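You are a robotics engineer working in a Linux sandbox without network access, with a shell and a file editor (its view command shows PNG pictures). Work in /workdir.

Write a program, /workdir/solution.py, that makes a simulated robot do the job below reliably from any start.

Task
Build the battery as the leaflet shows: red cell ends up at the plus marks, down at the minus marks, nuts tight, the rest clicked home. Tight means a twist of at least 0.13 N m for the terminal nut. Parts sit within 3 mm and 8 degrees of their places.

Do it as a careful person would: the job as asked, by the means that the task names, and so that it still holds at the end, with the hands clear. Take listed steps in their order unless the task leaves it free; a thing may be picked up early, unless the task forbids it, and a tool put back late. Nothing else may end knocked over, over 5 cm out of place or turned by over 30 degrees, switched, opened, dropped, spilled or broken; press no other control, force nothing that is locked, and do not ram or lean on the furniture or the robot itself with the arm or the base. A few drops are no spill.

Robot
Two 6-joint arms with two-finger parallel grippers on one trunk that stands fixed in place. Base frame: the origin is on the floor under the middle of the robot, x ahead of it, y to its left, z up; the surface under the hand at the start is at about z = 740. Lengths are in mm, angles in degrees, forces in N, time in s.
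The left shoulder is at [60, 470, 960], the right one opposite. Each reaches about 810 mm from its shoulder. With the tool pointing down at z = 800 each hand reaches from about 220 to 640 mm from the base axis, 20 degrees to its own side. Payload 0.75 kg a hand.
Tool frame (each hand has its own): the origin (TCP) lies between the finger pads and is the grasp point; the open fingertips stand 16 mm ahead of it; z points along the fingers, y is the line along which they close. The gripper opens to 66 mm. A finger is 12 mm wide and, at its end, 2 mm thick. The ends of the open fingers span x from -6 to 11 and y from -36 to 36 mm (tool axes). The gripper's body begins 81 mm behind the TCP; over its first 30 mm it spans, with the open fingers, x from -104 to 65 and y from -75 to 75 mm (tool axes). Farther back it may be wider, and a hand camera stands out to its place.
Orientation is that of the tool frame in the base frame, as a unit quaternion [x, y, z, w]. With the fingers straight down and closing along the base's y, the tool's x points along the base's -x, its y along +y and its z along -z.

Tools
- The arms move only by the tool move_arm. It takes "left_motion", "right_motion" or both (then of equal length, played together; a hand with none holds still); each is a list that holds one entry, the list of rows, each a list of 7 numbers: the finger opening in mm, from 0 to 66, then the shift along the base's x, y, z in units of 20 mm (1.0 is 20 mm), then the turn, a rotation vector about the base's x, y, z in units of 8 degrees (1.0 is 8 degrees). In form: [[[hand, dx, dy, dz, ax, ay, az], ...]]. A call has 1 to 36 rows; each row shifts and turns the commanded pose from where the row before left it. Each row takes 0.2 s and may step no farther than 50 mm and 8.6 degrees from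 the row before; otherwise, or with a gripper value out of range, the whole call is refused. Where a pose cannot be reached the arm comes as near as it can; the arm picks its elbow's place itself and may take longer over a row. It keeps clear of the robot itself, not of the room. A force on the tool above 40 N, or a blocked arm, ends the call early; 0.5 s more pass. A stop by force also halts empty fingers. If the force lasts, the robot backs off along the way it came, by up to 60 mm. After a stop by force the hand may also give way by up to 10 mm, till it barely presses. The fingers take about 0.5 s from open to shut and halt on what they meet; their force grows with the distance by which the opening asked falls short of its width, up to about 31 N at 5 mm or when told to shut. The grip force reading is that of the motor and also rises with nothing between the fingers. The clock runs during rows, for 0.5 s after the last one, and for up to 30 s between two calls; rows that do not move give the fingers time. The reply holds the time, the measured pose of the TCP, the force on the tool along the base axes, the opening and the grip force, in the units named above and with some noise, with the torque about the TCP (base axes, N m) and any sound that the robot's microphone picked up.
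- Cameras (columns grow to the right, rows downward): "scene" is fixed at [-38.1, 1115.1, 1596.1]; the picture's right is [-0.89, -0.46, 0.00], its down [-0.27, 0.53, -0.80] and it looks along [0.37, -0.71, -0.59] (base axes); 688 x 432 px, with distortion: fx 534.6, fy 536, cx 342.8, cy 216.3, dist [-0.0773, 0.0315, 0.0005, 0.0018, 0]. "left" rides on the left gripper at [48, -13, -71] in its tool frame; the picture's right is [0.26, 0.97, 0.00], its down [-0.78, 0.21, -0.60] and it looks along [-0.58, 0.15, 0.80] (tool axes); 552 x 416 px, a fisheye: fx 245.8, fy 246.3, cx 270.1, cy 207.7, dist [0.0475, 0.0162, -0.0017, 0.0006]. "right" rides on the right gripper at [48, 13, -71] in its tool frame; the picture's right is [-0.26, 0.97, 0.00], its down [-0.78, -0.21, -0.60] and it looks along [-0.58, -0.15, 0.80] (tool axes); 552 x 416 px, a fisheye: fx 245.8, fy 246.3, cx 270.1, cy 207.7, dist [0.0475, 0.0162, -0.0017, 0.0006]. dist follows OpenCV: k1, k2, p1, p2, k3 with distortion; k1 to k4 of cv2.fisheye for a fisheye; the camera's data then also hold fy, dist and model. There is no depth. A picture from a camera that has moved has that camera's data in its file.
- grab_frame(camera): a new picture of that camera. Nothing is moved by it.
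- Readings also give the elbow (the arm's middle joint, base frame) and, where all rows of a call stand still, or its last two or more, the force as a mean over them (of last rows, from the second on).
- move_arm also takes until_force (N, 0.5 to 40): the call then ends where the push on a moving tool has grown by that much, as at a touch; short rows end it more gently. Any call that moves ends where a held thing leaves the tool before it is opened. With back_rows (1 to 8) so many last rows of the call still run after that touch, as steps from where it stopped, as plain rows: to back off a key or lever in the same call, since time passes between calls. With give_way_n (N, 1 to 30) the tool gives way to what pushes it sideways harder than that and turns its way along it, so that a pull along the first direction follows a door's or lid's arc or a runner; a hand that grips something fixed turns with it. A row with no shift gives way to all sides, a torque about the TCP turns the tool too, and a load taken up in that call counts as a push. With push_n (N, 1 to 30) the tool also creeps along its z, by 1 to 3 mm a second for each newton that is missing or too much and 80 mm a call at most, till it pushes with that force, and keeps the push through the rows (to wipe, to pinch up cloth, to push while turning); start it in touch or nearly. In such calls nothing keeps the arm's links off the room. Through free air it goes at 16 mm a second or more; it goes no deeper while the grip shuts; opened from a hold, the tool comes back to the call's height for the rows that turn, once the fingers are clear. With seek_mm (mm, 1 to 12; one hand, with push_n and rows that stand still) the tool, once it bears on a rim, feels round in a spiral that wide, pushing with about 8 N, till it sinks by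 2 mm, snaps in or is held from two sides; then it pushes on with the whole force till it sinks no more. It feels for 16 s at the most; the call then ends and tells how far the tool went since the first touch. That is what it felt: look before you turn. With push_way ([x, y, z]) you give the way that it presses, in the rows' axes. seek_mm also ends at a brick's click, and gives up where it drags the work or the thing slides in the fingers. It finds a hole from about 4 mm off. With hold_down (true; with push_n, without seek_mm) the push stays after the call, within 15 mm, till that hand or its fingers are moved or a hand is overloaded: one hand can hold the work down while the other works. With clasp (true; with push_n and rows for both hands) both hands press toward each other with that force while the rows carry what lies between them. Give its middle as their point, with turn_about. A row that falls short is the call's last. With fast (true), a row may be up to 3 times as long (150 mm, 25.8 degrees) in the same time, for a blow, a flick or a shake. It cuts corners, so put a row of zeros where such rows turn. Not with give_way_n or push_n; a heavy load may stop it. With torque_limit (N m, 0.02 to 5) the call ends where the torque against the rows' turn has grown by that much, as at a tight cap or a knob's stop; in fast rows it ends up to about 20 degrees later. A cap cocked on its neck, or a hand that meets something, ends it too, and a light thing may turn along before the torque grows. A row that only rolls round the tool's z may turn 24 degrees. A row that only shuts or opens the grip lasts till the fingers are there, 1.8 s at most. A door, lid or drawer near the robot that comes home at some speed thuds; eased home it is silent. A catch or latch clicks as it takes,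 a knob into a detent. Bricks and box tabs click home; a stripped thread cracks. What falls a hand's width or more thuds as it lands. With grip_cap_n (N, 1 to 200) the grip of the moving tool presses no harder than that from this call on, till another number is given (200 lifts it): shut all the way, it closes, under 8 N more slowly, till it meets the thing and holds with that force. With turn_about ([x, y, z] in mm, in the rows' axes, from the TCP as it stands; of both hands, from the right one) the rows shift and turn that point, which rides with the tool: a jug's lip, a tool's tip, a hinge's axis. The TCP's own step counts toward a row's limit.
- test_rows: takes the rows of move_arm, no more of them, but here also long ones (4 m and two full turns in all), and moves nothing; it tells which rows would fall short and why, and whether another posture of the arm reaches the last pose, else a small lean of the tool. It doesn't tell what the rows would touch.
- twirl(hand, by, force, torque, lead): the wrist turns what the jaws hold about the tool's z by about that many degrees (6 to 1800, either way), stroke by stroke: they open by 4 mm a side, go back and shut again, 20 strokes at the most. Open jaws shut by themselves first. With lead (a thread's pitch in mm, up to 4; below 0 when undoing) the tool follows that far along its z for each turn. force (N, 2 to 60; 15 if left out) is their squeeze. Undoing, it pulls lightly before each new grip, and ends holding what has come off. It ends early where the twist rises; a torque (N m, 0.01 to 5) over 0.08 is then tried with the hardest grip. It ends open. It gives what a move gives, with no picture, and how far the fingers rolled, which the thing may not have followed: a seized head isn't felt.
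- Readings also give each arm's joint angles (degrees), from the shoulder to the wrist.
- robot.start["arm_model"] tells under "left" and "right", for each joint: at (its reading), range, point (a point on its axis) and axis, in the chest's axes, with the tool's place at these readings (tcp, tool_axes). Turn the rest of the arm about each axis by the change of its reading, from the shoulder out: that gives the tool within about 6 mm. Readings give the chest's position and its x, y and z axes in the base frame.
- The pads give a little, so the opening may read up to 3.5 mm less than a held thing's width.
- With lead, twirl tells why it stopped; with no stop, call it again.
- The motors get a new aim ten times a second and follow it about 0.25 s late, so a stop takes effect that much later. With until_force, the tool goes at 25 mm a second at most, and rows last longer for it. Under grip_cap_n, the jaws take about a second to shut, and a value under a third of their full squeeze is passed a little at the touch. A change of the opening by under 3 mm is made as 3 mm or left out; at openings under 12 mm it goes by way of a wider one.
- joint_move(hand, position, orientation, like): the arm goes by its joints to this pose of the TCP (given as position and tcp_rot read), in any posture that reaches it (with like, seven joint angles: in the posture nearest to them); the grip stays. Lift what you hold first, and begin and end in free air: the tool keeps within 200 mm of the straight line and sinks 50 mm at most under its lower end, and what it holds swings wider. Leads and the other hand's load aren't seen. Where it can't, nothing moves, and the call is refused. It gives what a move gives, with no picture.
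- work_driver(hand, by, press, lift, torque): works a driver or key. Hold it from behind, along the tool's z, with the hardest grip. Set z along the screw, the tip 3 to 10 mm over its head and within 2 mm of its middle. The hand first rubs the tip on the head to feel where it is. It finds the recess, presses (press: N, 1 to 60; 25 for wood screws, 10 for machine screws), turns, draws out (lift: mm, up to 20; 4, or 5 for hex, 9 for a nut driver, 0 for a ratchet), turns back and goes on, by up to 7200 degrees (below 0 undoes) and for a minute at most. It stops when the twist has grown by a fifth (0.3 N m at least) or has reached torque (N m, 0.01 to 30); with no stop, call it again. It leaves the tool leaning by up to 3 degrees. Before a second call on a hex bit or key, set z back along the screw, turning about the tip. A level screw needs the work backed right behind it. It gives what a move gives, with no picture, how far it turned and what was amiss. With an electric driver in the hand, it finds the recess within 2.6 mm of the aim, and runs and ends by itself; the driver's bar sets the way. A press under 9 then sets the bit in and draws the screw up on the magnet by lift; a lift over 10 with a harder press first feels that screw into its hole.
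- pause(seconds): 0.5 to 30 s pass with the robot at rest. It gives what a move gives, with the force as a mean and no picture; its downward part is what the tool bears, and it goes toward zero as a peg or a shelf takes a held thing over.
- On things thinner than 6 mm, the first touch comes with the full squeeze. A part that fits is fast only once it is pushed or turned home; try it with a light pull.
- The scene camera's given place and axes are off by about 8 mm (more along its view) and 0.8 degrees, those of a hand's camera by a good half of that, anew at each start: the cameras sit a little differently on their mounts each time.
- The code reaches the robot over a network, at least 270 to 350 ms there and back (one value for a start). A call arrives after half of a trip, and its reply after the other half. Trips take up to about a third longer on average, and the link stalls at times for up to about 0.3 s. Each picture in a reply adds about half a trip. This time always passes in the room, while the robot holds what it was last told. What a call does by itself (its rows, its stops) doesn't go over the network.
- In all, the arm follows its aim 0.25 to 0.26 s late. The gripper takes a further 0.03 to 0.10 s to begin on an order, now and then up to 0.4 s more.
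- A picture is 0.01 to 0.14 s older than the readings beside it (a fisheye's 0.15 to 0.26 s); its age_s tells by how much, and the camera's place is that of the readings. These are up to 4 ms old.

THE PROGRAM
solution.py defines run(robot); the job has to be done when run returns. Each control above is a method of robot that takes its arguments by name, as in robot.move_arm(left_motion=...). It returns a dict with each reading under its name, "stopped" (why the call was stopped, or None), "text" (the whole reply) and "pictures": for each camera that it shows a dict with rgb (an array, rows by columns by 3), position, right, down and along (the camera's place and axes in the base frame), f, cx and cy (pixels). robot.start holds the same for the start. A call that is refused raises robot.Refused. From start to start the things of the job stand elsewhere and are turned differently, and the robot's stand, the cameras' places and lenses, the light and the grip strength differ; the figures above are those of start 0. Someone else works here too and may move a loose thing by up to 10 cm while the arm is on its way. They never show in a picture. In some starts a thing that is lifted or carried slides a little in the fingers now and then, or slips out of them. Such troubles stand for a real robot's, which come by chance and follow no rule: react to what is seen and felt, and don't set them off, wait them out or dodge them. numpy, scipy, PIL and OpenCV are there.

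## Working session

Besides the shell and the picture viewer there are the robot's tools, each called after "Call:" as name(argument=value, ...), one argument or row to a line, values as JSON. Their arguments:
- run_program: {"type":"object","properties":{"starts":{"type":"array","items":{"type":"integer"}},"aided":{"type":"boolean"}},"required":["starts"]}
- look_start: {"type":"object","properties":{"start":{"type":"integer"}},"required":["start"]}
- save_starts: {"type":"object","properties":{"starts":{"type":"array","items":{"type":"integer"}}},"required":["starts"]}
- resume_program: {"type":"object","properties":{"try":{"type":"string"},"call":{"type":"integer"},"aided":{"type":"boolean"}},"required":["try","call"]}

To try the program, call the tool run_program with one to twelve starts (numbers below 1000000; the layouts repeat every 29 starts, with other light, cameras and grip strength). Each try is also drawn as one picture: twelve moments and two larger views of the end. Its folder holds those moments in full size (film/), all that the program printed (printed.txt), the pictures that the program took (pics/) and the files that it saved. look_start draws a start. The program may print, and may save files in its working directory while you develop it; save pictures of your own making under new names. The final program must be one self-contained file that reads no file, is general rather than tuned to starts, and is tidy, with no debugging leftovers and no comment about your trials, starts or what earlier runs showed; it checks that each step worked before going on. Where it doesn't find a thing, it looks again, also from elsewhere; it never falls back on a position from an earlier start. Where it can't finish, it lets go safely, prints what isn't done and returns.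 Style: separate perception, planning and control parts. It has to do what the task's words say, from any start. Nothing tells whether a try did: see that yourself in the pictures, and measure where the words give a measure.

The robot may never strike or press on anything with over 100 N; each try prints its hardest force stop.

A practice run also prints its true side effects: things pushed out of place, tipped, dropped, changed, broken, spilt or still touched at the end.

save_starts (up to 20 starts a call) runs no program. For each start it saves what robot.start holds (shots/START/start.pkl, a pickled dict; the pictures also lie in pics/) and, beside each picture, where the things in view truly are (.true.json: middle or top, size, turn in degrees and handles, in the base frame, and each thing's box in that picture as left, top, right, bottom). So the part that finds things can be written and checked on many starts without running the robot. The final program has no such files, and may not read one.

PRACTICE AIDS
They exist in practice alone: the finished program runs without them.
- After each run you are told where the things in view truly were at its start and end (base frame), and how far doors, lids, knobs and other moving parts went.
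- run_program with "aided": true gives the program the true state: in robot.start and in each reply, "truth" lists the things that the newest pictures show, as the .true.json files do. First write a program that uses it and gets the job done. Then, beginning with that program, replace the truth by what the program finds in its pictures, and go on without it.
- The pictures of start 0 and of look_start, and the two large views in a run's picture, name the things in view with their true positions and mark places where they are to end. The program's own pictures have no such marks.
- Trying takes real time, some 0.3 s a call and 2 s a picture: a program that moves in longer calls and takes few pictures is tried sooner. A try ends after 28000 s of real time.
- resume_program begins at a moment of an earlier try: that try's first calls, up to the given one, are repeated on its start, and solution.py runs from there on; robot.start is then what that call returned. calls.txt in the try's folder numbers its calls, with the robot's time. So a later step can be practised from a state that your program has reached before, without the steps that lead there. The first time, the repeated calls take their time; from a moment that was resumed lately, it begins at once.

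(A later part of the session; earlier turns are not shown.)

View /workdir/tmp/d.png

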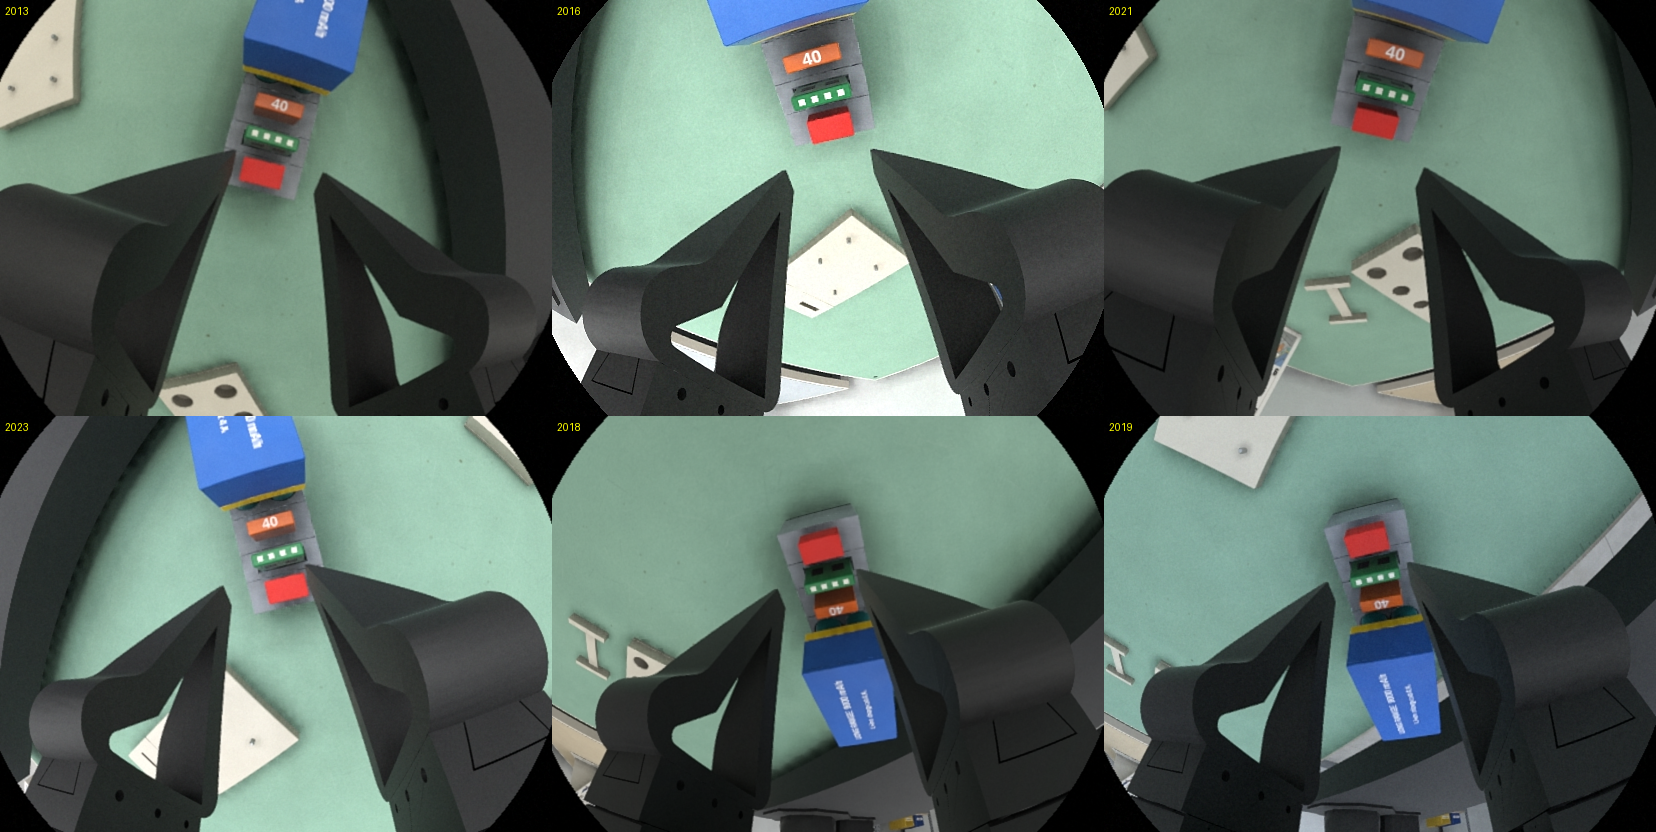

